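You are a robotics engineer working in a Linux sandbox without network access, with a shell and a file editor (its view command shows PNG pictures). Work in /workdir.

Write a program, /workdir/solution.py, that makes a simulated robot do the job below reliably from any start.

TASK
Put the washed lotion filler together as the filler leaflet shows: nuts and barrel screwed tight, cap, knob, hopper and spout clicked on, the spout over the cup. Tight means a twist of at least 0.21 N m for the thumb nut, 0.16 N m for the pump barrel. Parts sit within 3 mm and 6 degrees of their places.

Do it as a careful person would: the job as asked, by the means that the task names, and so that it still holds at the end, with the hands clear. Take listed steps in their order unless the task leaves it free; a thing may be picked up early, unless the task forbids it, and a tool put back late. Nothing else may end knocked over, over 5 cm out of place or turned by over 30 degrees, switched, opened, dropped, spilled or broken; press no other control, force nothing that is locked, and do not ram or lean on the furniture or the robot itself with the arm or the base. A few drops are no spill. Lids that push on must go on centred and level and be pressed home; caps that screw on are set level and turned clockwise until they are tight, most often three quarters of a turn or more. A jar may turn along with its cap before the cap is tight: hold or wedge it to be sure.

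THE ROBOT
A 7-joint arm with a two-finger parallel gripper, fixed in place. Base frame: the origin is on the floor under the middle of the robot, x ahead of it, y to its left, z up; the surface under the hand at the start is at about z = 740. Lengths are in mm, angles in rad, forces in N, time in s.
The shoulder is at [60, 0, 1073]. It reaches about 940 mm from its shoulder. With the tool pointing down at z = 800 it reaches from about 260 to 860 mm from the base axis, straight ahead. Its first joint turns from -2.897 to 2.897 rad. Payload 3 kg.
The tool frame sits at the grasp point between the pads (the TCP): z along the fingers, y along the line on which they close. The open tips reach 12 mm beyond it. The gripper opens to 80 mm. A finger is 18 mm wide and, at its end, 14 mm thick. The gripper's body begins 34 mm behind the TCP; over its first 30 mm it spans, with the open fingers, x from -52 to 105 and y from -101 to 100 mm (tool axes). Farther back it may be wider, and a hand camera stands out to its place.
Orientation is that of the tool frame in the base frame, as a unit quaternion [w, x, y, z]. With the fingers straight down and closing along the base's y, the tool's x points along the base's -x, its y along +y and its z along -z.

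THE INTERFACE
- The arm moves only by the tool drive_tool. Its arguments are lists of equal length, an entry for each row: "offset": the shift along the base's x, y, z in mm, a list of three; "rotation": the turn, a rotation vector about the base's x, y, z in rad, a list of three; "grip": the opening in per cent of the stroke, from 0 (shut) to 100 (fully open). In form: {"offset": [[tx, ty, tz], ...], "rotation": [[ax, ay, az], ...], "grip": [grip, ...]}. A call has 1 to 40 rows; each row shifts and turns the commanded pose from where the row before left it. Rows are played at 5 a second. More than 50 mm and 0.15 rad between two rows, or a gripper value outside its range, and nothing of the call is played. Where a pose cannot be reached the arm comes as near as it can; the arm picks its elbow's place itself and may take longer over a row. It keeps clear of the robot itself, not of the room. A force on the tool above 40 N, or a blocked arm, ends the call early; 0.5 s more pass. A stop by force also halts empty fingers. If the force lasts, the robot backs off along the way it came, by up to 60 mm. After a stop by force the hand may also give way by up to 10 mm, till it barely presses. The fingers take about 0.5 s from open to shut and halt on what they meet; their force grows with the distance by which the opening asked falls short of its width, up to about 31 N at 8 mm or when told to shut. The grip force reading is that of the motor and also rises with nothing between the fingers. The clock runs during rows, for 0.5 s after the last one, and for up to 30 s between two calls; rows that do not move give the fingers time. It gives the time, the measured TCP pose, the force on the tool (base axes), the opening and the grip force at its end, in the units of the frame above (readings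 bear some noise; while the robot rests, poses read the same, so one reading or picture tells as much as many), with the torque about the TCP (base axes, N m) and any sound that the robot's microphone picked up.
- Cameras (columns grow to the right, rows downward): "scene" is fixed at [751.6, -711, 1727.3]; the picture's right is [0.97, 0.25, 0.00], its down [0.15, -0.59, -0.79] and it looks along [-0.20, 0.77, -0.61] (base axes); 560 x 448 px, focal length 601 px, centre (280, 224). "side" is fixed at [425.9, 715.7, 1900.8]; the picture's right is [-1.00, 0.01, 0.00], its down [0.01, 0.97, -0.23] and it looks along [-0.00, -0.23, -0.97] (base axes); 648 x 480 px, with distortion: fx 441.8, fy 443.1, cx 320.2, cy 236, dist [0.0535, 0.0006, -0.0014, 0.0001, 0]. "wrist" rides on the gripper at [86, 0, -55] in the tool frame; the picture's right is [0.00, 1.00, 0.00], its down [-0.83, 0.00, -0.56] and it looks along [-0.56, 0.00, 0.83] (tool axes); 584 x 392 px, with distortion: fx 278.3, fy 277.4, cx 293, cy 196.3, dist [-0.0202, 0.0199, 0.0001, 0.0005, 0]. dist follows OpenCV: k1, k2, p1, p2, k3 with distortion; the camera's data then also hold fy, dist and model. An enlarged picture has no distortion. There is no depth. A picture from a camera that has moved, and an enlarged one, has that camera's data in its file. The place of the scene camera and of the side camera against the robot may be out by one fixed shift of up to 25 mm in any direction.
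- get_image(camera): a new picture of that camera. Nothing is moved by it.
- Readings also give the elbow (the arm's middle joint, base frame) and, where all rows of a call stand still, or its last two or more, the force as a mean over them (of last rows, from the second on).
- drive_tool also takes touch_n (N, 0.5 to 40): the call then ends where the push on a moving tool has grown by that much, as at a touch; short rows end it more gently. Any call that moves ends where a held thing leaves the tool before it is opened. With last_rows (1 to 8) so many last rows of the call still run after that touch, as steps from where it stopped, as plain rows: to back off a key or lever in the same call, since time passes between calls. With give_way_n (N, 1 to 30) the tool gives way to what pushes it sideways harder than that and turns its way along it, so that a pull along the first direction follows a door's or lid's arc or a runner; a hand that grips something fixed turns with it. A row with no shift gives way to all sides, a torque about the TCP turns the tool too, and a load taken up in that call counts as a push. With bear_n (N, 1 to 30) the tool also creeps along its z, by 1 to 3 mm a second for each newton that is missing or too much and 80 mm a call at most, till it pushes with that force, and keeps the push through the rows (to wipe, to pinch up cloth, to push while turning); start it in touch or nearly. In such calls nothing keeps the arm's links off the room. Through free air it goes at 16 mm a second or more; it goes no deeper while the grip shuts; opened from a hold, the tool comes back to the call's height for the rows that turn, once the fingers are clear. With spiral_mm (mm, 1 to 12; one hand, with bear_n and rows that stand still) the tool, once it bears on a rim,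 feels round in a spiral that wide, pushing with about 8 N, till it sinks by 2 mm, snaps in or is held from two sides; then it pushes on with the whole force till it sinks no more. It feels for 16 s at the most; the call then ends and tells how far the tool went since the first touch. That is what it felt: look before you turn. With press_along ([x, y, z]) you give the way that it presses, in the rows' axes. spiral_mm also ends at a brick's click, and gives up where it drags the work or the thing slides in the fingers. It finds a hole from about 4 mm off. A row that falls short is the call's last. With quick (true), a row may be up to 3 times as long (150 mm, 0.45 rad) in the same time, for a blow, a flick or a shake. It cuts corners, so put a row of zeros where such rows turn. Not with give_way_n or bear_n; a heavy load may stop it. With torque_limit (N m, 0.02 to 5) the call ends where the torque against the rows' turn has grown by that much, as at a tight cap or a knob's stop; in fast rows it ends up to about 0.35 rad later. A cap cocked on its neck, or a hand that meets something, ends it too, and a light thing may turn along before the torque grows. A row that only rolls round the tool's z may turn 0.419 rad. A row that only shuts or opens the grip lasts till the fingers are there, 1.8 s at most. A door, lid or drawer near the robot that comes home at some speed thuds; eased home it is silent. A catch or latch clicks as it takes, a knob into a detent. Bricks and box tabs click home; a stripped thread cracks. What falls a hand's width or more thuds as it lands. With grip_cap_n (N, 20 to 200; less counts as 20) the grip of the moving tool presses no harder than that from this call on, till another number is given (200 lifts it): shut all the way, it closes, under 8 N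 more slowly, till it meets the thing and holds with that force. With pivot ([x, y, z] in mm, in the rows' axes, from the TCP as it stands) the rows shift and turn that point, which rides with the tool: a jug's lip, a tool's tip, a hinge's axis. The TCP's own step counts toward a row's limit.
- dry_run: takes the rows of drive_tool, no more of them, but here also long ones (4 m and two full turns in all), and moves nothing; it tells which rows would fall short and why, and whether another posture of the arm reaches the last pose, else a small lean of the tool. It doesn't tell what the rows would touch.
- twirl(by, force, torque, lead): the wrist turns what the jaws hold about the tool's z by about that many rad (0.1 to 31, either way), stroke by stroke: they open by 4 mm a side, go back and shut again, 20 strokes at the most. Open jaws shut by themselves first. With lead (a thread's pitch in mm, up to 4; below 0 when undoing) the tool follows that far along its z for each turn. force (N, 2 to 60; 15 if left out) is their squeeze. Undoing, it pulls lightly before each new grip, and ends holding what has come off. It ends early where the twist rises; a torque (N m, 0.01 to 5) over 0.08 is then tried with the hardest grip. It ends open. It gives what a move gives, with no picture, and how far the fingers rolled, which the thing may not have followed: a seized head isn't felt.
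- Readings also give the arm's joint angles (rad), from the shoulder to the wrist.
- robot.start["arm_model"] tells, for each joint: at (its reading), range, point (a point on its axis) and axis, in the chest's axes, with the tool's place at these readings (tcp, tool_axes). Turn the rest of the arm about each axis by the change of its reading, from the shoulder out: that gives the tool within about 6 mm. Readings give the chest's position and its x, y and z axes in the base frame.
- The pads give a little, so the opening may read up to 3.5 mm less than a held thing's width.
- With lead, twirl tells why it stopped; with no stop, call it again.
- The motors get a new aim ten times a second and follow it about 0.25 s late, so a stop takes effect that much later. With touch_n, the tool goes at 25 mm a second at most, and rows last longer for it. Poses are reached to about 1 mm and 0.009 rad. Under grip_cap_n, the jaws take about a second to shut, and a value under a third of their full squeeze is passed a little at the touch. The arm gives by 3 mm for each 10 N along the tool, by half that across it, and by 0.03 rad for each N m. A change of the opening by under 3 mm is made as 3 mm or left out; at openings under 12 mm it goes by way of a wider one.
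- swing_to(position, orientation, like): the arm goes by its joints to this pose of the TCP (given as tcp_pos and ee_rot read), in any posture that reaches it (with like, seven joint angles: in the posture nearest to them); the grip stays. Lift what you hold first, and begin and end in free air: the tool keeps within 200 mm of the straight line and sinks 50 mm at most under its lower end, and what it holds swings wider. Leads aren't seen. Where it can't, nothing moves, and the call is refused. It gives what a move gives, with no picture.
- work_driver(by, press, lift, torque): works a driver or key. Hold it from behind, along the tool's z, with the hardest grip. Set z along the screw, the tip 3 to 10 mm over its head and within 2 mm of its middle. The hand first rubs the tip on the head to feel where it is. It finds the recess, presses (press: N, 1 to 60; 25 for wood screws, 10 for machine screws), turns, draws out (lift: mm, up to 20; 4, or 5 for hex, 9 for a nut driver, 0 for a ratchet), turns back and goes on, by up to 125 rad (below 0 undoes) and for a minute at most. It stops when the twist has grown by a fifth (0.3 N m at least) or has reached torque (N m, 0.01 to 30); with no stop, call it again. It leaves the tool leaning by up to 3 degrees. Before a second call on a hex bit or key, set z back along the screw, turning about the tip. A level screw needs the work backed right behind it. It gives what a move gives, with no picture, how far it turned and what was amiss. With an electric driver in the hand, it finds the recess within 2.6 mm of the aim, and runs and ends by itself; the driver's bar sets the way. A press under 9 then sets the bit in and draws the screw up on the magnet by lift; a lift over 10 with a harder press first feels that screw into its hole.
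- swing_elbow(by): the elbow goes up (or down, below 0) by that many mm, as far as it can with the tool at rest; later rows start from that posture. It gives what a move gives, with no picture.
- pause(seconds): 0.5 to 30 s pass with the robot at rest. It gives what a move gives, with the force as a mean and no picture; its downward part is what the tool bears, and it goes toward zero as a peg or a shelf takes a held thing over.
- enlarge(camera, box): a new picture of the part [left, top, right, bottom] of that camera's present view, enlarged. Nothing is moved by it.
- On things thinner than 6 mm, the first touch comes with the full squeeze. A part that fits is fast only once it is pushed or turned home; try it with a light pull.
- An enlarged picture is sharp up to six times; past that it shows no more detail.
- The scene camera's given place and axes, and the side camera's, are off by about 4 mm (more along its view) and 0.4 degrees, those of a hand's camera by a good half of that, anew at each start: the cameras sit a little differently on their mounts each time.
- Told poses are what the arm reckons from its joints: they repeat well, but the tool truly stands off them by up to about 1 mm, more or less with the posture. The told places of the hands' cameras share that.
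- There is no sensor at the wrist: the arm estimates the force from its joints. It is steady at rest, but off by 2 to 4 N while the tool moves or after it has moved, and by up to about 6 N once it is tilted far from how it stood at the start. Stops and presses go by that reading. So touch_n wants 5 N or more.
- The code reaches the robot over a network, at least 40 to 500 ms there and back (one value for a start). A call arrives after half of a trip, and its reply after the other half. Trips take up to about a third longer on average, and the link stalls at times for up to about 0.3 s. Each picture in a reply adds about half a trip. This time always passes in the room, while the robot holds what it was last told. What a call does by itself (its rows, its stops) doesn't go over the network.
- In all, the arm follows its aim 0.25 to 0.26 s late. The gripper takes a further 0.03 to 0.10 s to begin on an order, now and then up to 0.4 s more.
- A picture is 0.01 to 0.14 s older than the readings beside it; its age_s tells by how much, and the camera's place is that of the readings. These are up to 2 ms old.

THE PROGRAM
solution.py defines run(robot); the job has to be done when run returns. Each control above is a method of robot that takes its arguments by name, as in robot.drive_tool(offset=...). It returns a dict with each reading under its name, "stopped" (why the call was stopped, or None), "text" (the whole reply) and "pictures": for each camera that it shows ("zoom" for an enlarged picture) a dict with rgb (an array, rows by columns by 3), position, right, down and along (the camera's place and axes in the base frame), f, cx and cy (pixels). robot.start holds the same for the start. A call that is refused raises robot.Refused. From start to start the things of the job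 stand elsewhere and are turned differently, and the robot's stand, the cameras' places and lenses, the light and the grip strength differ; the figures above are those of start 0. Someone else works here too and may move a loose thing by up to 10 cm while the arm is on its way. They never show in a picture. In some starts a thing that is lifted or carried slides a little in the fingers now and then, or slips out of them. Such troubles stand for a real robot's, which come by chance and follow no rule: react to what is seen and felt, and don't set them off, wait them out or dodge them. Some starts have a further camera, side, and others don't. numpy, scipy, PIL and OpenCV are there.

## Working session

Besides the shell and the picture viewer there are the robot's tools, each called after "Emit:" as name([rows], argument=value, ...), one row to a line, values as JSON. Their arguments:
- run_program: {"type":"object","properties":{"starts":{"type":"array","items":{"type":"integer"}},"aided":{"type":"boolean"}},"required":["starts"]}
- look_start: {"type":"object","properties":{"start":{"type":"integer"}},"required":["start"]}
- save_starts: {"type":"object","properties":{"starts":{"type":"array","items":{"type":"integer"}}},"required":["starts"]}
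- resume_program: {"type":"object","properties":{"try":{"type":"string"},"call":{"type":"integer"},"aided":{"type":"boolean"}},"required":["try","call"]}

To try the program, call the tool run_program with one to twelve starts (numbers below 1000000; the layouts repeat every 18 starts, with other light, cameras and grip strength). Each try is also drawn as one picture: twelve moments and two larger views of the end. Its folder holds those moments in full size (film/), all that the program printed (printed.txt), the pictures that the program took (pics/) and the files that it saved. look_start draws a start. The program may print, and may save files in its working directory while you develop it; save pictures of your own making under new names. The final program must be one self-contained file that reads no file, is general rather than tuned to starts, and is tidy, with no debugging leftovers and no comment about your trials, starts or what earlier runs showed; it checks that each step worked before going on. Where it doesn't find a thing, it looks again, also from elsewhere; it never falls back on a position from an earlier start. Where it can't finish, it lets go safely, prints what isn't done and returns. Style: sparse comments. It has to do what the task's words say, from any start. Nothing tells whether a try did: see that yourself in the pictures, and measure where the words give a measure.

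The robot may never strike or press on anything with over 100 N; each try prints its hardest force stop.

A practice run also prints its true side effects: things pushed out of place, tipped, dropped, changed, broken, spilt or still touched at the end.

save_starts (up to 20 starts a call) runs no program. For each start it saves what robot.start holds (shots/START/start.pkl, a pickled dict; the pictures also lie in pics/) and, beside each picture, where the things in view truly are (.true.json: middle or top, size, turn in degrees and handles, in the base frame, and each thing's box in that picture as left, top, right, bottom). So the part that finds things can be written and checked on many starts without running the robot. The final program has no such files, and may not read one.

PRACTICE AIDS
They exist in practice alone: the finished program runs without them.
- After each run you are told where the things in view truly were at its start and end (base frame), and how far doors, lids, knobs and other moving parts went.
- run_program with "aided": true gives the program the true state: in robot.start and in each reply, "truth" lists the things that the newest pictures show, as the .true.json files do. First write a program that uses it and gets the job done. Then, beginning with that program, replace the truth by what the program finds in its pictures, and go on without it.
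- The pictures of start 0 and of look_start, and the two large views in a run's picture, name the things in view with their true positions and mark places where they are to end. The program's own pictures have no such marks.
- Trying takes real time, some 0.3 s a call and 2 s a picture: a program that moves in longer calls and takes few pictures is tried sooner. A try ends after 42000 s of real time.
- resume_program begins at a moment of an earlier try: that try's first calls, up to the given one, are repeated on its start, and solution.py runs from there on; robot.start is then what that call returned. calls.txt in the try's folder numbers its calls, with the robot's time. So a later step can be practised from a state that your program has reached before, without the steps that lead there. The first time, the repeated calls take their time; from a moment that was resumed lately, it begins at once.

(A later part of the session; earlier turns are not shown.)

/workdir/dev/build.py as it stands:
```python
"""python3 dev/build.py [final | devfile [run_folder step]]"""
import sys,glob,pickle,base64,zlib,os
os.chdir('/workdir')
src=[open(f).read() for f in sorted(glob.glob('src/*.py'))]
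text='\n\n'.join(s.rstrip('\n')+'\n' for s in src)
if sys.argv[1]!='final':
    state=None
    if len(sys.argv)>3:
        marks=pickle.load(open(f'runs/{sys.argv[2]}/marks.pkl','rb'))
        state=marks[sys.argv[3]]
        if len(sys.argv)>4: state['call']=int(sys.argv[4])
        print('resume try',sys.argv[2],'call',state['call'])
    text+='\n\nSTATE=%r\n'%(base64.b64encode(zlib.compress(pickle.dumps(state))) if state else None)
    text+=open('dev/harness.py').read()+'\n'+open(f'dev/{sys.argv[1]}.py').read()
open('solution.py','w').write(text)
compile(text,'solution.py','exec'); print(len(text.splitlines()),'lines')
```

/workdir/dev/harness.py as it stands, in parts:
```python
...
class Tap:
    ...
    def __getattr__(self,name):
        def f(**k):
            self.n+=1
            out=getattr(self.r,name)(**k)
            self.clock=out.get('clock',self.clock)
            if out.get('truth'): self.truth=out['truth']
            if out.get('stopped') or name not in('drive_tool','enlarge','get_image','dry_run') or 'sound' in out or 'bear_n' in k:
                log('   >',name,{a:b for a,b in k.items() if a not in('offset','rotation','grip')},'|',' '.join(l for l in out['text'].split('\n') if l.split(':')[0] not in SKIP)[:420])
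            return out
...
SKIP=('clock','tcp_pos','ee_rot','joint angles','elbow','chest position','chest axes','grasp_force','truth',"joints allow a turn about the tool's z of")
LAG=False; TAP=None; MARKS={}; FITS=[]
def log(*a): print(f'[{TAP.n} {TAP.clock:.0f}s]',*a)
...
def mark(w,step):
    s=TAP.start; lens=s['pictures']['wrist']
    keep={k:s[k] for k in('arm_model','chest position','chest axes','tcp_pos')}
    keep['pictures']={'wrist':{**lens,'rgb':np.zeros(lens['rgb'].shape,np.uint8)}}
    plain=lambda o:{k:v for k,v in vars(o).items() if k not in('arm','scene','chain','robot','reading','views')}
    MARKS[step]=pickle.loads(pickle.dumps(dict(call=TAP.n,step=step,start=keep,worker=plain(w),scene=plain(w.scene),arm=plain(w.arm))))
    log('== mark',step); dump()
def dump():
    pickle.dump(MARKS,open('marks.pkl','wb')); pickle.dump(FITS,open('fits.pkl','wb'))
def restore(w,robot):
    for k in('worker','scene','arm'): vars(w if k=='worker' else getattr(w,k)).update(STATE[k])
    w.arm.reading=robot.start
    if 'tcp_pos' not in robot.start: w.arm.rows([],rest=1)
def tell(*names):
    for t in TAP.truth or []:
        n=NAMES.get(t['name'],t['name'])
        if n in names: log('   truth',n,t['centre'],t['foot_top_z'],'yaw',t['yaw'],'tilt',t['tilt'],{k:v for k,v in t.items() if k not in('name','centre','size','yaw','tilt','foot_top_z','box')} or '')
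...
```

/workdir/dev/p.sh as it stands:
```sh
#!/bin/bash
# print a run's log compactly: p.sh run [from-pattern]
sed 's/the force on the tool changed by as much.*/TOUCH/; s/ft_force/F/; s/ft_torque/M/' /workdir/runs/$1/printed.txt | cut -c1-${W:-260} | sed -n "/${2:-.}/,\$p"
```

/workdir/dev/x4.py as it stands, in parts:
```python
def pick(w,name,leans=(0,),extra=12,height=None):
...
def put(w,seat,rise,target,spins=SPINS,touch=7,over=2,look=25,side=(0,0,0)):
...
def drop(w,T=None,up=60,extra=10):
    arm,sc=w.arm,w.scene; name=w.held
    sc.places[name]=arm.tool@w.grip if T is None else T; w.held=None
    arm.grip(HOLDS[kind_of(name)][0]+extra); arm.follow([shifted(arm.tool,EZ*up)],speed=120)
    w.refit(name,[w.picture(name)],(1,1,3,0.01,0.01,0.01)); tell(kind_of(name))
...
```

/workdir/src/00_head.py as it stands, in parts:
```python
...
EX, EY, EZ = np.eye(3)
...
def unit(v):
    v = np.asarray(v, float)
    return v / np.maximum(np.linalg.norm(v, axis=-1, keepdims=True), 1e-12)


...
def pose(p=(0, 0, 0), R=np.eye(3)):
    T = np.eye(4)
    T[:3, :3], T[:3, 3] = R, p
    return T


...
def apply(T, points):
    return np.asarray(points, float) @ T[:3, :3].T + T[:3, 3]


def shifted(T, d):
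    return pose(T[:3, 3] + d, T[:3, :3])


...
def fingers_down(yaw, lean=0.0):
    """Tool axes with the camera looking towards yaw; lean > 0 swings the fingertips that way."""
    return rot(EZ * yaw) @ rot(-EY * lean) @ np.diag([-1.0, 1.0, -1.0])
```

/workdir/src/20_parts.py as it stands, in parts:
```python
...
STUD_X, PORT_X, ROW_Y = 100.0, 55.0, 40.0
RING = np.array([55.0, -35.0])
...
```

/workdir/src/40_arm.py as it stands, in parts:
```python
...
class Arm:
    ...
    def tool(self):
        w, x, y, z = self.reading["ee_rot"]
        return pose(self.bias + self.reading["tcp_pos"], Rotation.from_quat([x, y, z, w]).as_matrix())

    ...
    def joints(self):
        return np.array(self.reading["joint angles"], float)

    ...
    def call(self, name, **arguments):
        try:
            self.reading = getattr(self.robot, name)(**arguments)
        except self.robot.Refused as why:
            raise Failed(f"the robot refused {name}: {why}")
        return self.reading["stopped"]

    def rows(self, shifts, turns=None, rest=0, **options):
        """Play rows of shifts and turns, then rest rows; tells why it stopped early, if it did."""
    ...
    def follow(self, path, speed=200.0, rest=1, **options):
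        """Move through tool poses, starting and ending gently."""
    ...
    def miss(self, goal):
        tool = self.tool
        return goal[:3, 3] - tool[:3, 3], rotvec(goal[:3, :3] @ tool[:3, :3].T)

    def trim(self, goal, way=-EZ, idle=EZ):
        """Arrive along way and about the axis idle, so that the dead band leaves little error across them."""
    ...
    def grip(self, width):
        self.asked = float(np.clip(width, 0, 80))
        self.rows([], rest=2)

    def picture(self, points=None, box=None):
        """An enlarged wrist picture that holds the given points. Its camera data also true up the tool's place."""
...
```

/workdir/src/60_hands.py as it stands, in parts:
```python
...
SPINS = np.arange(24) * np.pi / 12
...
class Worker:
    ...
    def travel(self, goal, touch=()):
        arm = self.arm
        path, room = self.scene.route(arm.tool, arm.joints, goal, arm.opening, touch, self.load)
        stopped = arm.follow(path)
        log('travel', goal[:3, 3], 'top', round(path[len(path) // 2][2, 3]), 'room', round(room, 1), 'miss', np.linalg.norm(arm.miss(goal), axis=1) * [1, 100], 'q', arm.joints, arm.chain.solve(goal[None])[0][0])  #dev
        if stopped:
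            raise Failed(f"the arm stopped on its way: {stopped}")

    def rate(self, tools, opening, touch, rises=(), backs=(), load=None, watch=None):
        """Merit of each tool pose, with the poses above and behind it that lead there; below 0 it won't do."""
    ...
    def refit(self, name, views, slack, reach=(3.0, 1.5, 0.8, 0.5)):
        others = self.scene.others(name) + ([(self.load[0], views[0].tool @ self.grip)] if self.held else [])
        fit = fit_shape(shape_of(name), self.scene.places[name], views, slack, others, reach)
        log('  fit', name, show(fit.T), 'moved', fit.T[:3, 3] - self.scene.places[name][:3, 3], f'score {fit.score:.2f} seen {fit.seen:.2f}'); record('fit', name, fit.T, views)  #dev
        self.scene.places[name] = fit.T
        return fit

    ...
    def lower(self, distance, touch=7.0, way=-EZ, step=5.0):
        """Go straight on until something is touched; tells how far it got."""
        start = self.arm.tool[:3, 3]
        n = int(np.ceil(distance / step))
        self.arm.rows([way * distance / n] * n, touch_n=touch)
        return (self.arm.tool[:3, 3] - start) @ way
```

```bash
cd /workdir; W=250 dev/p.sh 018_start0 trim | head -70
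```

```text
[155 380s]   trim [-0.04  0.65  0.  ] [-0.   -2.83  0.  ]
[156 382s]   trim [-0.14  0.85  0.  ] [-1.41 -1.41  0.  ]
[157 383s]   trim [ 0.06 -0.25 -0.  ] [ 5.66 -0.    0.  ]
[158 385s] lowered 27.798989302855105 [ 0.3 -0.8  1.2]
[160 388s] opening 38.0 31.2 [ 0.19 -0.92  1.1 ] [0.05, -0.03, -0.09]
[160 388s] grasp off [ 0.25 -0.26 -0.15]
[161 390s] lifted 38.0 [-0.86 -0.74 -1.28] [0.02, -0.28, -0.2]
[162 390s]   in hand barrel [-0.21 -0.15 -0.5 ] [-0.06 -1.03 -0.  ] score 0.85 seen 0.92
[162 390s]    truth barrel [647.0, 291.0, 828.0] [780.0, 875.0] yaw -45.0 tilt 0 
[162 390s] merit 0.9979008208588861
[163 394s] travel [388.06 479.39 911.62] top 972 room 25.0 miss [1.11 0.42] q [ 0.6   0.33  0.38  2.1  -0.19  0.74 -0.98] [ 0.97  0.31 -0.    2.1  -0.02  0.74 -1.1 ]
[164 394s]   fit cover [388.32 479.46 782.88] z[ -0.23   0.2  100.  ] yaw-45.8 moved [-0.1   0.21  0.01] score 0.91 seen 0.41
[165 394s]   in hand barrel [ 0.08 -0.02 -0.1 ] [-0.14 -0.09 -0.  ] score 0.85 seen 0.92
[167 398s]   trim [0.97 0.62 0.  ] [-2.99 -0.15  0.  ]
[168 399s]   trim [ 0.07 -0.28  0.  ] [2.48 1.29 0.  ]
[169 401s]    > drive_tool {'touch_n': 7} | F: [-1.2, -0.9, 1.5] M: [0.17, -0.15, -0.13] opening: 38.0 stopped in row 4: TOUCH
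[170 402s] lowered 10.5 of 17 off [ 0.35 -0.58  6.39] [-0.91 -0.74  1.14] [0.17, -0.15, -0.13]
[171 404s]    > drive_tool {'touch_n': 6} | F: [-1.1, -0.9, 1.5] M: [0.17, -0.16, -0.12] opening: 38.0 stopped in row 4: TOUCH
[171 404s] at 6.385127636945162 [-1.1 -0.9  1.5]
[171 404s] == mark barreldown
[172 411s]    > twirl {'by': 2, 'force': 15, 'torque': 0.25, 'lead': 2} | F: [-0.2, -1.1, 0.5] mean force: [-0.32, -1.24, 0.52] M: [0.14, -0.11, -0.25] opening: 58.0 fingers rolled: 2.007 strokes: 2
[173 411s] z 5.354561816023397
[173 411s]    truth barrel [389.0, 480.0, 846.0] [798.0, 893.0] yaw -130.0 tilt 0 
[174 434s]    > twirl {'by': 2, 'force': 15, 'torque': 0.25, 'lead': 2} | F: [0.1, -0.7, 0.3] mean force: [0.14, -0.75, 0.29] M: [0.03, 0.04, -0.21] opening: 58.5 fingers rolled: 2.007 strokes: 3
[175 434s] z 4.260578371173073
[175 434s]    truth barrel [389.0, 480.0, 845.0] [797.0, 892.0] yaw 115.0 tilt 0 
[176 450s]    > twirl {'by': 2, 'force': 15, 'torque': 0.25, 'lead': 2} | F: [-1.2, -0.6, -0.6] mean force: [-1.25, -0.69, -0.62] M: [-0.04, -0.19, -0.36] opening: 58.0 fingers rolled: 2.007 strokes: 3
[177 450s] z 3.3423068552222954
[177 450s]    truth barrel [389.0, 480.0, 844.0] [796.0, 891.0] yaw -1.0 tilt 0 
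[178 473s]    > twirl {'by': 2, 'force': 15, 'torque': 0.25, 'lead': 2} | F: [0.0, -2.0, 0.4] mean force: [0.05, -1.95, 0.21] M: [0.2, -0.14, 0.13] opening: 58.5 fingers rolled: 2.007 strokes: 3
[179 473s] z 3.322332464111673
[179 473s]    truth barrel [389.0, 480.0, 843.0] [795.0, 890.0] yaw -115.0 tilt 0 
[180 496s]    > twirl {'by': 2, 'force': 15, 'torque': 0.25, 'lead': 2} | F: [-0.6, -0.7, 0.5] mean force: [-0.62, -0.75, 0.48] M: [0.09, -0.09, -0.14] opening: 57.2 fingers rolled: 2.007 strokes: 3
[181 496s] z 2.7776196119078573
[181 496s]    truth barrel [389.0, 480.0, 842.0] [794.0, 889.0] yaw 129.0 tilt 0 
[182 519s]    > twirl {'by': 2, 'force': 15, 'torque': 0.25, 'lead': 2} | F: [-0.2, -0.4, 0.4] mean force: [-0.29, -0.5, 0.26] M: [-0.03, -0.1, -0.21] opening: 58.0 fingers rolled: 2.007 strokes: 3
[183 519s] z 2.387742673565617
[183 519s]    truth barrel [389.0, 480.0, 841.0] [793.0, 888.0] yaw 14.0 tilt 0 
[184 532s]    > twirl {'by': 2, 'force': 15, 'torque': 0.25, 'lead': 2} | F: [-0.7, -1.0, -0.2] mean force: [-0.67, -0.82, -0.32] M: [-0.01, -0.2, -0.22] opening: 58.3 fingers rolled: 0.209 strokes: 2 stopped: the twist at the wrist rose to the torqu
[185 532s] z 2.7481522284898343
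[185 532s]    truth barrel [389.0, 480.0, 841.0] [793.0, 888.0] yaw -14.0 tilt 0 
[188 536s]   fit barrel [387.49 479.66 792.98] z[  0.04  -0.12 100.  ] yaw-45.8 moved [-0.81  0.18 -0.3 ] score 0.93 seen 0.90
[188 536s]    truth barrel [389.0, 480.0, 841.0] [793.0, 888.0] yaw -14.0 tilt 0 
[188 536s] == mark piston
[188 536s] merit 0.9982693151441954
[189 539s] travel [576. 221. 948.] top 945 room 25.0 miss [0.69 0.46] q [ 1.16  0.27 -0.77  2.15  0.26  0.81  1.53] [ 0.4   0.2  -0.    2.16 -0.    0.79  1.71]
[190 539s]   fit piston [575.02 220.68 744.96] z[  0.   0. 100.] yaw-45.0 moved [-0.98 -0.32 -0.04] score 0.89 seen 1.00
[192 541s]   fit piston [575.05 220.72 744.88] z[  0.   0. 100.] yaw-45.0 moved [ 0.03  0.04 -0.08] score 0.88 seen 1.00
[193 543s]   trim [-0.46 -0.25  0.  ] [4.02 1.96 0.  ]
[194 544s] lowered 28.100924902885218 [ 0.1 -1.1  1.9]
[196 547s] opening 9.5 30.5 [-0.14 -1.17  2.01] [0.12, -0.12, -0.05]
[196 547s] grasp off [ 0.16 -0.43 -0.79]
[197 550s] lifted 9.9 [-0.39 -2.04 -1.76] [0.21, -0.13, -0.11]
[198 550s]   in hand piston [-0.11 -0.13 -0.16] [ 0.1  0.5 -0. ] score 0.92 seen 0.88
[198 550s]    truth piston [576.0, 222.0, 848.0] [780.0, 915.0] yaw -45.0 tilt 0 
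[198 550s] merit 0.9986457189976858
[199 554s] travel [ 387.66  479.58 1036.14] top 1036 room 21.1 miss [0.85 0.63] q [ 1.52  0.16 -0.56  1.99  0.09  1.02  1.45] [ 0.97  0.13 -0.    2.   -0.    1.01  1.51]
[200 554s]   fit barrel [387.65 479.14 792.98] z[  0.04  -0.12 100.  ] yaw-45.8 moved [ 0.16 -0.52 -0.  ] score 0.92 seen 0.83
[201 554s]   in hand piston [ 0.2  -0.   -0.12] [-0.06 -0.14  0.  ] score 0.87 seen 0.89
[203 557s]   trim [-0.26 -0.39  0.  ] [4.3  6.25 0.  ]
[204 558s]   trim [ 0.14 -0.09  0.  ] [-2.54  3.99  0.  ]
[206 564s] lowered 87.39999999999998 of 88 off [ 0.67  0.62 -0.45] [-0.93 -1.85  4.48] [0.12, -0.14, -0.12]
[206 564s] == mark pistonin
```

```bash
cd /workdir; ls pics | head -40; ls /tmp/*.png | head -50; ls runs/001_start0/pics runs/003_start1/pics runs/004_start0/pics | head -90
```

```text
/tmp/a.png
/tmp/b.png
/tmp/f.png
/tmp/g.png
/tmp/leaf.png
/tmp/m.png
/tmp/s.png
runs/001_start0/pics:
000_scene.json
000_scene.png
000_side.json
000_side.png
000_wrist.json
000_wrist.png
001_zoom.json
001_zoom.png
002_zoom.json
002_zoom.png
003_zoom.json
003_zoom.png
004_zoom.json
004_zoom.png
005_zoom.json
005_zoom.png
006_zoom.json
006_zoom.png

runs/003_start1/pics:
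000_scene.json
000_scene.png
000_side.json
000_side.png
000_wrist.json
000_wrist.png
001_zoom.json
001_zoom.png
002_zoom.json
002_zoom.png
003_zoom.json
003_zoom.png
004_zoom.json
004_zoom.png
005_zoom.json
005_zoom.png
006_zoom.json
006_zoom.png
007_zoom.json
007_zoom.png
008_zoom.json
008_zoom.png
009_zoom.json
009_zoom.png

runs/004_start0/pics:
000_scene.json
000_scene.png
000_side.json
000_side.png
000_wrist.json
000_wrist.png
008_zoom.json
008_zoom.png
009_zoom.json
009_zoom.png
011_zoom.json
011_zoom.png
013_zoom.json
013_zoom.png
015_zoom.json
015_zoom.png
016_zoom.json
016_zoom.png
019_wrist.json
019_wrist.png
020_zoom.json
020_zoom.png
022_wrist.json
022_wrist.png
023_zoom.json
023_zoom.png
026_wrist.json
026_wrist.png
027_zoom.json
027_zoom.png
030_wrist.json
030_wrist.png
031_zoom.json
031_zoom.png
033_wrist.json
033_wrist.png
034_zoom.json
034_zoom.png
037_wrist.json
037_wrist.png
038_zoom.json
038_zoom.png
```

View /tmp/leaf.png

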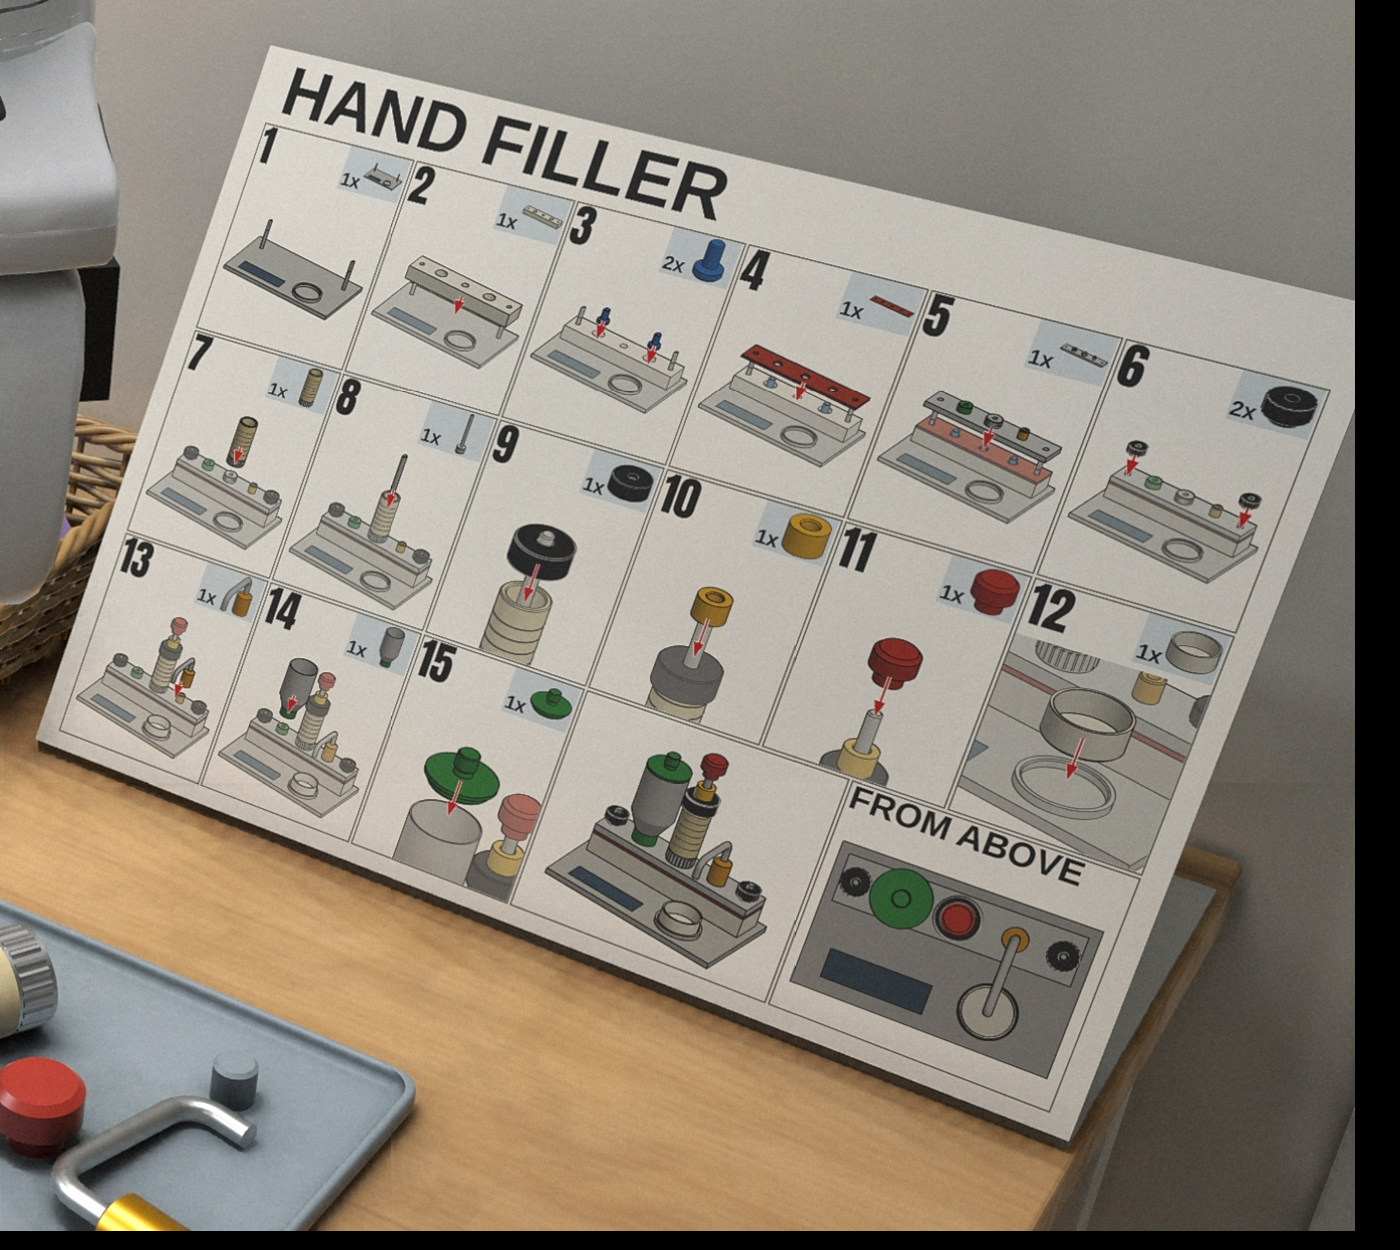

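```bash
cd /workdir; cat > dev/lib2.py <<'E'
def press(w,most=30,step=2.0,deep=8):
    arm=w.arm; arm.rows([],rest=2); f0=arm.force; z0=arm.tool[2,3]
    r=unit(arm.tool[:3,3]*[1,1,0]-[60,0,0]); f=np.zeros(3)
    for k in range(14):
        side=f*[1,1,0]/2.8*0.8
        arm.rows([-EZ*step+side-(0.3*step*r if f[2]>1.5 else 0)],rest=2); f=arm.force-f0
        log('  press z %.1f'%(arm.tool[2,3]-z0),f,arm.opening,arm.reading.get('sound') or '')
        if f[2]>most or z0-arm.tool[2,3]>deep: break
    unload(w)
def unload(w):
    arm=w.arm; d=arm.tool[:3,3]-arm.aim[:3,3]; arm.rows([d/2]*2,rest=2); log('unloaded',arm.force,arm.miss(arm.aim)[0])
def elbow(w):
    arm=w.arm
    if abs(arm.joints[2])>0.2:
        t=arm.tool; q=arm.joints; arm.call('swing_elbow',by=150); log('elbow',q,arm.joints,arm.miss(t)[0],arm.miss(arm.aim)[0])
def tips(w,point,lean,opening,touch,up=25):
    arm=w.arm
    C=[]
    for l in {lean,-lean}:
        for s in SPINS:
            R=fingers_down(s,l); C.append(pose(point-R@[-9*np.sign(l),0,10],R))
    m=w.rate([shifted(c,EZ*3) for c in C],opening,touch,rises=(up,)); c=C[int(np.argmax(m))]; log('merit',m.max(),c[:3,2])
    arm.asked=opening
    w.travel(shifted(c,EZ*up),touch); arm.follow([shifted(c,EZ*8)],speed=80); arm.trim(shifted(c,EZ*4)); d=w.lower(10,6,step=1.5); log('tips touch',arm.tool[2,3]-c[2,3])
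E
cat dev/lib1.py dev/lib2.py > dev/x4.py; cat >> dev/x4.py <<'E'
def run(robot):
    global TAP
    TAP=Tap(robot); w=Worker(TAP); restore(w,robot); P=w.scene.places; arm=w.arm
    def on(name,x,y,z): return lambda:P[name]@pose([x,y,z])
    try:
        drop(w,None,60,14); elbow(w)
        mark(w,'cap')
        pick(w,'cap',height=18,extra=12); put(w,on('piston',0,0,87),48,'piston',over=0,look=15)
        drop(w,None,60,10); mark(w,'cappress')
        tips(w,apply(P['cap'],EZ*18),0.7,16,('cap','piston'),up=50); press(w)
        arm.follow([shifted(arm.aim,EZ*50)],speed=80); w.refit('cap',[w.picture('cap')],(1,1,8,.01,.01,0),(5,3,1.5,.8,.5)); tell('cap','piston','base')
        mark(w,'collar')
    finally: dump()
E
python3 dev/build.py x4 018_start0 pistonin
```

```text
resume try 018_start0 call 206
1021 lines
```

Emit:
resume_program(try="018_start0", call=206, aided=true)

```text
start 0: the program ran to its end; ended at 622 s after 42 calls; force stops 0; side effects: none; picture: runs/019_start0/film.png
truly, at the start (base frame, mm): filler base middle [361.0, 452.0, 777.0], turned -46.0 degrees; valve block middle [213.0, 739.0, 759.0], turned -45.0 degrees; check valve middle [-35.0, 633.0, 759.0], turned 179.0 degrees; check valve middle [46.0, 601.0, 759.0], turned 134.0 degrees; gasket middle [103.0, 629.0, 755.0], turned -45.0 degrees; port cover middle [158.0, 684.0, 766.0], turned -45.0 degrees; piston middle [576.0, 221.0, 812.0], turned -45.0 degrees; dose collar middle [602.0, 112.0, 753.0], turned -135.0 degrees; drip cup middle [415.0, 220.0, 756.0], turned -117.0 degrees; hopper lid middle [501.0, 309.0, 760.0], turned -5.0 degrees; thumb nut middle [74.0, 553.0, 753.0], turned -45.0 degrees; thumb nut middle [213.0, 385.0, 748.0],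 turned -146.0 degrees; pump barrel middle [647.0, 292.0, 792.0], turned -45.0 degrees; barrel cap middle [498.0, 143.0, 754.0], turned -45.0 degrees; plunger knob middle [534.0, 97.0, 758.0], turned 118.0 degrees; spout middle [657.0, 210.0, 754.0], turned 82.0 degrees
truly, at the end (base frame, mm): filler base middle [361.0, 452.0, 777.0], turned -46.0 degrees; valve block middle [390.0, 479.0, 765.0], turned -46.0 degrees; check valve middle [351.0, 519.0, 777.0], turned 141.0 degrees; check valve middle [428.0, 440.0, 777.0], turned 89.0 degrees; gasket middle [390.0, 479.0, 781.0], turned -46.0 degrees; port cover middle [389.0, 480.0, 796.0], turned -46.0 degrees; piston middle [389.0, 480.0, 872.0], turned 0.0 degrees; dose collar middle [602.0, 112.0, 753.0], turned -135.0 degrees; drip cup middle [415.0, 220.0, 756.0], turned -117.0 degrees; hopper lid middle [501.0, 309.0, 760.0], turned -5.0 degrees; thumb nut middle [459.0, 408.0, 801.0], turned -111.0 degrees; thumb nut middle [213.0, 385.0, 748.0], turned -146.0 degrees; pump barrel middle [389.0, 480.0, 841.0], turned -14.0 degrees; barrel cap middle [389.0, 480.0, 885.0], turned 9.0 degrees; plunger knob middle [534.0, 97.0, 758.0], turned 118.0 degrees; spout middle [657.0, 210.0, 754.0], turned 82.0 degrees
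]
[216 577s] lowered 28.299596982670213 [-0.1 -1.   1.5]
[218 579s] opening 43.7 30.8 [-0.16 -1.2   1.04] [0.2, -0.02, -0.18]
[218 579s] grasp off [-0.27  0.2  -0.92]
[219 582s] lifted 43.7 [ 0.32 -1.4  -1.08] [-0.02, -0.26, -0.16]
[220 582s]   in hand cap [ 0.28 -0.19 -0.17] [-0.03  0.09  0.  ] score 0.93 seen 0.82
[220 582s]    truth cap [498.0, 143.0, 789.0] [780.0, 798.0] yaw -45.0 tilt 0 
[220 582s] merit 0.24380120721822748
[221 586s] travel [387.88 479.96 972.  ] top 972 room 15.0 miss [1.61 0.45] q [ 1.52  0.25 -0.56  2.06  0.17  0.88  0.87] [ 0.97  0.21 -0.    2.06 -0.    0.86  0.99]
[222 586s]   fit piston [387.89 479.72 805.09] z[ -0.31   0.03 100.  ] yaw-0.9 moved [-0.29 -0.02 -0.  ] score 0.99 seen 0.15
[223 586s]   in hand cap [ 0.04 -0.01 -0.01] [ 0.03 -0.07 -0.  ] score 0.94 seen 0.82
[225 589s]   trim [ 0.55 -0.49  0.  ] [-0.33 -1.31  0.  ]
[226 591s]   trim [ 0.75 -0.49  0.  ] [-0.33 -1.31  0.  ]
[227 592s]   trim [-0.45  0.11  0.  ] [-0.32 -1.31  0.  ]
[229 596s] lowered 51.299999999999955 of 52 off [ 0.13  0.3  -0.19] [ 0.28 -0.13  0.78] [-0.13, -0.06, -0.15]
[232 599s]   fit cap [387.83 479.25 894.21] z[ -0.16   0.14 100.  ] yaw14.4 moved [ 0.07 -0.79  2.32] score 0.46 seen 0.79
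[232 599s]    truth cap [388.0, 480.0, 886.0] [877.0, 895.0] yaw 9.0 tilt 0 
[232 599s] == mark cappress
[232 599s] merit 0.9995082106306079 [-0.56  0.32 -0.76]
[233 602s] travel [399.34 472.62 964.06] top 965 room 25.0 miss [1.   0.74] q [ 1.19  0.39 -0.48  1.91  0.87  1.31  0.81] [0.72 0.35 0.05 1.93 0.71 1.2  0.91]
[235 605s]   trim [-0.27 -0.34  0.  ] [-2.98  3.61  0.  ]
[236 607s] tips touch -4.483905630587742
[238 610s]   press z -0.2 [ 0.18 -0.1   3.99] 15.8 
[239 611s]   press z -0.9 [-0.39 -0.08  6.44] 15.8 
[240 612s]   press z -0.9 [ 0.04  0.23 10.89] 15.8 
[241 613s]   press z -1.0 [-0.1   1.97 14.42] 15.4 
[242 615s]   press z -1.1 [-1.64 -1.12 19.93] 15.6 
[243 616s]   press z -1.1 [-0.64  1.52 23.62] 15.6 
[244 617s]   press z -1.1 [ 0.37  2.08 27.51] 15.6 
[245 618s]   press z -1.1 [-0.7   1.28 32.07] 15.6 
[246 620s] unloaded [-1.22 -0.3   2.95] [-0.1 -0.4 -0.2]
[248 622s]   fit cap [388.25 479.64 878.99] z[ -0.12   0.17 100.  ] yaw14.4 moved [  0.42   0.39 -15.22] score 0.75 seen 0.51
[248 622s]    truth base [361.0, 452.0, 777.0] [740.0, 815.0] yaw -46.0 tilt 0 
[248 622s]    truth piston [389.0, 480.0, 872.0] [805.0, 940.0] yaw 0.0 tilt 0 
[248 622s]    truth cap [389.0, 480.0, 885.0] [876.0, 894.0] yaw 9.0 tilt 0 
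[248 622s] == mark collar
```

```bash
cd /workdir; W=220 dev/p.sh 019_start0 | head -34
```

```text
[209 567s]   fit piston [388.19 479.74 805.09] z[ -0.31   0.03 100.  ] yaw-0.9 moved [-0.24 -0.1   0.46] score 0.93 seen 0.36
[209 567s]    truth piston [389.0, 480.0, 872.0] [805.0, 940.0] yaw 0.0 tilt 0 
[210 568s]    > swing_elbow {'by': 150} | F: [-0.1, -0.2, -1.2] M: [0.03, -0.1, -0.17] opening: 23.9 out of reach, approached as far as the arm can: row 1
[210 568s] elbow [ 1.46  0.21 -0.51  2.05  0.13  0.9   1.42] [ 1.46  0.21 -0.51  2.05  0.13  0.9   1.42] [0.  0.1 0.3] [0.1 0.3 0.7]
[210 568s] == mark cap
[210 568s] merit 0.9981635175276083
[211 571s] travel [498. 143. 838.] top 908 room 25.0 miss [0.7 0. ] q [ 1.06  0.28 -0.68  2.51  0.41  0.44  1.07] [ 0.32  0.21 -0.    2.53 -0.    0.41  1.36]
[212 571s]   fit cap [497.23 142.99 745.1 ] z[  0.   0. 100.] yaw-45.0 moved [-0.77 -0.01  0.1 ] score 0.91 seen 1.00
[214 573s]   fit cap [497.16 143.   745.16] z[  0.   0. 100.] yaw-45.0 moved [-0.08  0.01  0.06] score 0.91 seen 1.00
[215 575s]   trim [ 0.01  0.07 -0.  ] [ 1.73 -1.    0.  ]
[216 577s] lowered 28.299596982670213 [-0.1 -1.   1.5]
[218 579s] opening 43.7 30.8 [-0.16 -1.2   1.04] [0.2, -0.02, -0.18]
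[218 579s] grasp off [-0.27  0.2  -0.92]
[219 582s] lifted 43.7 [ 0.32 -1.4  -1.08] [-0.02, -0.26, -0.16]
[220 582s]   in hand cap [ 0.28 -0.19 -0.17] [-0.03  0.09  0.  ] score 0.93 seen 0.82
[220 582s]    truth cap [498.0, 143.0, 789.0] [780.0, 798.0] yaw -45.0 tilt 0 
[220 582s] merit 0.24380120721822748
[221 586s] travel [387.88 479.96 972.  ] top 972 room 15.0 miss [1.61 0.45] q [ 1.52  0.25 -0.56  2.06  0.17  0.88  0.87] [ 0.97  0.21 -0.    2.06 -0.    0.86  0.99]
[222 586s]   fit piston [387.89 479.72 805.09] z[ -0.31   0.03 100.  ] yaw-0.9 moved [-0.29 -0.02 -0.  ] score 0.99 seen 0.15
[223 586s]   in hand cap [ 0.04 -0.01 -0.01] [ 0.03 -0.07 -0.  ] score 0.94 seen 0.82
[225 589s]   trim [ 0.55 -0.49  0.  ] [-0.33 -1.31  0.  ]
[226 591s]   trim [ 0.75 -0.49  0.  ] [-0.33 -1.31  0.  ]
[227 592s]   trim [-0.45  0.11  0.  ] [-0.32 -1.31  0.  ]
[229 596s] lowered 51.299999999999955 of 52 off [ 0.13  0.3  -0.19] [ 0.28 -0.13  0.78] [-0.13, -0.06, -0.15]
[232 599s]   fit cap [387.83 479.25 894.21] z[ -0.16   0.14 100.  ] yaw14.4 moved [ 0.07 -0.79  2.32] score 0.46 seen 0.79
[232 599s]    truth cap [388.0, 480.0, 886.0] [877.0, 895.0] yaw 9.0 tilt 0 
[232 599s] == mark cappress
[232 599s] merit 0.9995082106306079 [-0.56  0.32 -0.76]
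[233 602s] travel [399.34 472.62 964.06] top 965 room 25.0 miss [1.   0.74] q [ 1.19  0.39 -0.48  1.91  0.87  1.31  0.81] [0.72 0.35 0.05 1.93 0.71 1.2  0.91]
[235 605s]   trim [-0.27 -0.34  0.  ] [-2.98  3.61  0.  ]
[236 607s] tips touch -4.483905630587742
[238 610s]   press z -0.2 [ 0.18 -0.1   3.99] 15.8 
[239 611s]   press z -0.9 [-0.39 -0.08  6.44] 15.8 
[240 612s]   press z -0.9 [ 0.04  0.23 10.89] 15.8 
```

```bash
cd /workdir; python3 - <<'E'
s=open('/workdir/dev/harness.py').read()
s=s.replace("or 'sound' in out or 'bear_n' in k:","or set(out)-set(SKIP)-PLAIN or 'bear_n' in k:")
s=s.replace("LAG=False;","PLAIN={'stopped','text','ft_force','mean force','ft_torque','opening','pictures'}\nLAG=False;")
open('/workdir/dev/harness.py','w').write(s)
E
cat >> dev/lib2.py <<'E'
def pull(w,name,height,lean,width,most=6):
    arm=w.arm; T=w.scene.places[name]
    C=[pose(apply(T,EZ*height),fingers_down(s,l)) for l in {lean,-lean} for s in SPINS]
    m=w.rate(C,width+10,(name,),rises=(40,)); c=C[int(np.argmax(m))]; log('merit',m.max())
    arm.asked=width+10; w.travel(shifted(c,EZ*40),(name,)); arm.follow([shifted(c,EZ*6)],speed=80); arm.trim(c); arm.grip(0); arm.rows([],rest=3)
    f0=arm.force; z0=arm.tool[2,3]
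    for k in range(12):
        arm.rows([EZ*1.2],rest=2); f=arm.force-f0; log('  pull z %.1f'%(arm.tool[2,3]-z0),f,arm.opening)
        if -f[2]>most or arm.tool[2,3]-z0>3: break
    unload(w); arm.grip(width+10); arm.follow([shifted(arm.aim,EZ*50)],speed=80)
E
cat dev/lib1.py dev/lib2.py > dev/x4.py; cat >> dev/x4.py <<'E'
def run(robot):
    global TAP
    TAP=Tap(robot); w=Worker(TAP); restore(w,robot); P=w.scene.places; arm=w.arm
    def on(name,x,y,z): return lambda:P[name]@pose([x,y,z])
    try:
        P['cap'][2,3]=877
        tips(w,apply(P['cap'],EZ*18),0.7,16,('cap','piston'),up=50); press(w,step=1.2,most=24)
        arm.follow([shifted(arm.aim,EZ*50)],speed=80); w.refit('cap',[w.picture('cap')],(1,1,2,.01,.01,0)); tell('cap')
        pull(w,'cap',10,0.85,44,25);  w.refit('cap',[w.picture('cap')],(1,1,2,.01,.01,0)); tell('cap')
    finally: dump()
E
python3 dev/build.py x4 019_start0 cappress
```

```text
resume try 019_start0 call 232
1029 lines
```

Emit:
resume_program(try="019_start0", call=232, aided=true)

```text
start 0: the program ran to its end; ended at 648 s after 32 calls; force stops 0; side effects: none; picture: runs/020_start0/film.png
truly, at the start (base frame, mm): filler base middle [361.0, 452.0, 777.0], turned -46.0 degrees; valve block middle [213.0, 739.0, 759.0], turned -45.0 degrees; check valve middle [-35.0, 633.0, 759.0], turned 179.0 degrees; check valve middle [46.0, 601.0, 759.0], turned 134.0 degrees; gasket middle [103.0, 629.0, 755.0], turned -45.0 degrees; port cover middle [158.0, 684.0, 766.0], turned -45.0 degrees; piston middle [576.0, 221.0, 812.0], turned -45.0 degrees; dose collar middle [602.0, 112.0, 753.0], turned -135.0 degrees; drip cup middle [415.0, 220.0, 756.0], turned -117.0 degrees; hopper lid middle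 [501.0, 309.0, 760.0], turned -5.0 degrees; thumb nut middle [74.0, 553.0, 753.0], turned -45.0 degrees; thumb nut middle [213.0, 385.0, 748.0], turned -146.0 degrees; pump barrel middle [647.0, 292.0, 792.0], turned -45.0 degrees; barrel cap middle [498.0, 143.0, 754.0], turned -45.0 degrees; plunger knob middle [534.0, 97.0, 758.0], turned 118.0 degrees; spout middle [657.0, 210.0, 754.0], turned 82.0 degrees
truly, at the end (base frame, mm): filler base middle [361.0, 452.0, 777.0], turned -46.0 degrees; valve block middle [390.0, 479.0, 765.0], turned -46.0 degrees; check valve middle [351.0, 519.0, 777.0], turned 141.0 degrees; check valve middle [428.0, 440.0, 777.0], turned 89.0 degrees; gasket middle [390.0, 479.0, 781.0], turned -46.0 degrees; port cover middle [389.0, 480.0, 796.0], turned -46.0 degrees; piston middle [389.0, 480.0, 872.0], turned 0.0 degrees; dose collar middle [602.0, 112.0, 753.0], turned -135.0 degrees; drip cup middle [415.0, 220.0, 756.0], turned -117.0 degrees; hopper lid middle [501.0, 309.0, 760.0], turned -5.0 degrees; thumb nut middle [459.0, 408.0, 801.0], turned -111.0 degrees; thumb nut middle [213.0, 385.0, 748.0], turned -146.0 degrees; pump barrel middle [389.0, 480.0, 841.0], turned -14.0 degrees; barrel cap middle [389.0, 480.0, 886.0], turned 11.0 degrees; plunger knob middle [534.0, 97.0, 758.0], turned 118.0 degrees; spout middle [657.0, 210.0, 754.0], turned 82.0 degrees
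] q [ 0.27  0.23  0.82  2.31  1.61  0.02 -1.9 ] [ 0.94  0.16  0.12  2.31  1.66  0.15 -1.87]
[234 605s]    > drive_tool {} | ft_force: [0.0, -1.1, 13.3] ft_torque: [-0.08, -0.1, -0.2] opening: 15.8 heard: snap
[235 606s]   trim [-0.96 -0.35  0.  ] [-8.18  5.28  0.  ]
[236 608s]   trim [-0.76 -0.25  0.  ] [-11.26   5.92   0.  ]
[237 609s]   trim [-0.66 -0.35  0.  ] [-1.26  3.26  0.  ]
[238 611s]    > drive_tool {'touch_n': 6} | ft_force: [-1.5, -2.6, 3.7] ft_torque: [-0.03, -0.2, -0.32] opening: 15.8 stopped in row 3: the force on the tool changed by as much as was asked; the commanded pose now lies on the row's line, as far along as the tool got
[238 611s] tips touch 12.13028213930943
[240 613s]   press z 0.0 [0.58 0.3  3.89] 15.8 
[241 614s]   press z -0.1 [ 0.54 -0.13  7.04] 15.8 
[242 616s]   press z -0.1 [ 0.79 -0.46  9.59] 15.8 
[243 617s]   press z -0.1 [ 0.8   1.05 11.58] 15.8 
[244 618s]   press z -0.1 [ 0.63  0.82 13.98] 15.8 
[245 619s]   press z -0.1 [-0.02  0.46 18.84] 15.8 
[246 621s]   press z -0.2 [ 1.48  1.62 21.36] 15.8 
[247 622s]   press z -0.2 [-0.55  0.45 24.6 ] 15.8 
[248 623s] unloaded [0.64 0.8  3.7 ] [ 0.6  0.4 -0.1]
[250 625s]    > enlarge {'camera': 'wrist', 'box': [205, 72, 388, 196]} | 3.13 times; it has an f, cx and cy of its own
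[250 625s]   fit cap [388.2  479.16 876.02] z[ -0.29   0.2  100.  ] yaw14.4 moved [ 0.37 -0.1  -0.98] score 0.92 seen 0.81
[250 625s]    truth cap [389.0, 480.0, 885.0] [876.0, 894.0] yaw 8.0 tilt 0 
[250 625s] merit 0.5207003017695067
[251 630s] travel [388.17 479.18 926.02] top 958 room 16.1 miss [1.74 1.03] q [0.71 0.54 0.05 1.76 0.69 1.43 0.71] [0.7  0.54 0.06 1.75 0.67 1.42 0.72]
[253 634s]   trim [1.12 0.41 0.  ] [-5.87 -6.99  0.  ]
[254 635s]   trim [0.22 0.31 0.  ] [-6.57 -6.06  0.  ]
[255 636s]   trim [0.12 0.01 0.  ] [ 1.06 -2.56  0.  ]
[256 638s]    > drive_tool {} | ft_force: [0.7, 1.2, -0.3] mean force: [0.76, 1.16, -0.23] ft_torque: [0.14, -0.09, -0.12] opening: 44.5 heard: pop
[258 641s]   pull z 1.4 [1.16 2.22 0.25] 44.5
[259 642s]   pull z 2.4 [-0.17  1.12 -0.68] 44.5
[260 643s]   pull z 3.2 [ 1.62  1.36 -2.13] 44.5
[261 645s] unloaded [ 1.47  1.14 -1.52] [ 0.1 -0.1  0.9]
[264 648s]    > enlarge {'camera': 'wrist', 'box': [192, 232, 402, 373]} | 2.75 times; it has an f, cx and cy of its own
[264 648s]   fit cap [388.4  479.18 877.08] z[ -0.31   0.16 100.  ] yaw14.4 moved [0.2  0.03 1.07] score 0.95 seen 0.69
[264 648s]    truth cap [389.0, 480.0, 886.0] [877.0, 895.0] yaw 11.0 tilt 0
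```

```bash
cd /workdir; W=260 dev/p.sh 020_start0 | head -24
```

```text
[232 0s] merit -3.3105319372110102 [ 0.17  0.62 -0.76]
[233 603s] travel [384.35 466.41 946.85] top 955 room 25.0 miss [0.83 0.23] q [ 0.27  0.23  0.82  2.31  1.61  0.02 -1.9 ] [ 0.94  0.16  0.12  2.31  1.66  0.15 -1.87]
[234 605s]    > drive_tool {} | F: [0.0, -1.1, 13.3] M: [-0.08, -0.1, -0.2] opening: 15.8 heard: snap
[235 606s]   trim [-0.96 -0.35  0.  ] [-8.18  5.28  0.  ]
[236 608s]   trim [-0.76 -0.25  0.  ] [-11.26   5.92   0.  ]
[237 609s]   trim [-0.66 -0.35  0.  ] [-1.26  3.26  0.  ]
[238 611s]    > drive_tool {'touch_n': 6} | F: [-1.5, -2.6, 3.7] M: [-0.03, -0.2, -0.32] opening: 15.8 stopped in row 3: TOUCH
[238 611s] tips touch 12.13028213930943
[240 613s]   press z 0.0 [0.58 0.3  3.89] 15.8 
[241 614s]   press z -0.1 [ 0.54 -0.13  7.04] 15.8 
[242 616s]   press z -0.1 [ 0.79 -0.46  9.59] 15.8 
[243 617s]   press z -0.1 [ 0.8   1.05 11.58] 15.8 
[244 618s]   press z -0.1 [ 0.63  0.82 13.98] 15.8 
[245 619s]   press z -0.1 [-0.02  0.46 18.84] 15.8 
[246 621s]   press z -0.2 [ 1.48  1.62 21.36] 15.8 
[247 622s]   press z -0.2 [-0.55  0.45 24.6 ] 15.8 
[248 623s] unloaded [0.64 0.8  3.7 ] [ 0.6  0.4 -0.1]
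[250 625s]    > enlarge {'camera': 'wrist', 'box': [205, 72, 388, 196]} | 3.13 times; it has an f, cx and cy of its own
[250 625s]   fit cap [388.2  479.16 876.02] z[ -0.29   0.2  100.  ] yaw14.4 moved [ 0.37 -0.1  -0.98] score 0.92 seen 0.81
[250 625s]    truth cap [389.0, 480.0, 885.0] [876.0, 894.0] yaw 8.0 tilt 0 
[250 625s] merit 0.5207003017695067
[251 630s] travel [388.17 479.18 926.02] top 958 room 16.1 miss [1.74 1.03] q [0.71 0.54 0.05 1.76 0.69 1.43 0.71] [0.7  0.54 0.06 1.75 0.67 1.42 0.72]
[253 634s]   trim [1.12 0.41 0.  ] [-5.87 -6.99  0.  ]
[254 635s]   trim [0.22 0.31 0.  ] [-6.57 -6.06  0.  ]
```

```bash
cd /workdir
sed -i 's/R@\[-9\*np.sign(l),0,10\]/R@[9*np.sign(l),0,10]/; s/arm.reading.get(.sound.)/arm.reading.get("heard")/' dev/lib2.py
sed -i "s/or name not in('drive_tool','enlarge','get_image','dry_run') or set(out)-set(SKIP)-PLAIN or/or name not in('drive_tool','enlarge','get_image','dry_run') or 'heard' in out or name!='enlarge' and set(out)-set(SKIP)-PLAIN or/" dev/harness.py
cat dev/lib1.py dev/lib2.py > dev/x4.py; cat >> dev/x4.py <<'E'
def run(robot):
    global TAP
    TAP=Tap(robot); w=Worker(TAP); restore(w,robot); P=w.scene.places; arm=w.arm
    def on(name,x,y,z): return lambda:P[name]@pose([x,y,z])
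    try:
        P['cap'][2,3]=876
        pick(w,'collar',height=18,extra=12); put(w,on('cap',0,0,18),47,'piston',over=2,look=15); unload(w); drop(w,None,60,10)
        mark(w,'knob')
        pick(w,'knob'); put(w,on('piston',0,0,135-20),21,'piston',over=-1,look=15); w.lower(3,6,step=1); log('at',(arm.tool@w.grip)[2,3]); press(w,step=1.2,most=22); log('at',(arm.tool@w.grip)[2,3]); drop(w,None,60,10)
        mark(w,'cup')
        pick(w,'cup'); put(w,on('base',*RING,11),8,'base',over=2,look=25); unload(w); drop(w,None,60,10)
        mark(w,'hopper')
        pick(w,'hopper'); put(w,on('cover',-PORT_X,0,10.4),13,'cover',over=-1,look=15); w.lower(3,6,step=1); log('at',(arm.tool@w.grip)[2,3]); press(w,step=1.2,most=22); log('at',(arm.tool@w.grip)[2,3]); drop(w,None,60,10)
        mark(w,'lid')
        pick(w,'lid'); put(w,on('hopper',0,0,103),8,'hopper',over=-1,look=15); w.lower(3,6,step=1); log('at',(arm.tool@w.grip)[2,3]); press(w,step=1.2,most=15); log('at',(arm.tool@w.grip)[2,3]); drop(w,None,60,10)
        mark(w,'spout')
    finally: dump()
E
python3 dev/build.py x4 019_start0 collar
```

```text
resume try 019_start0 call 248
1036 lines
```

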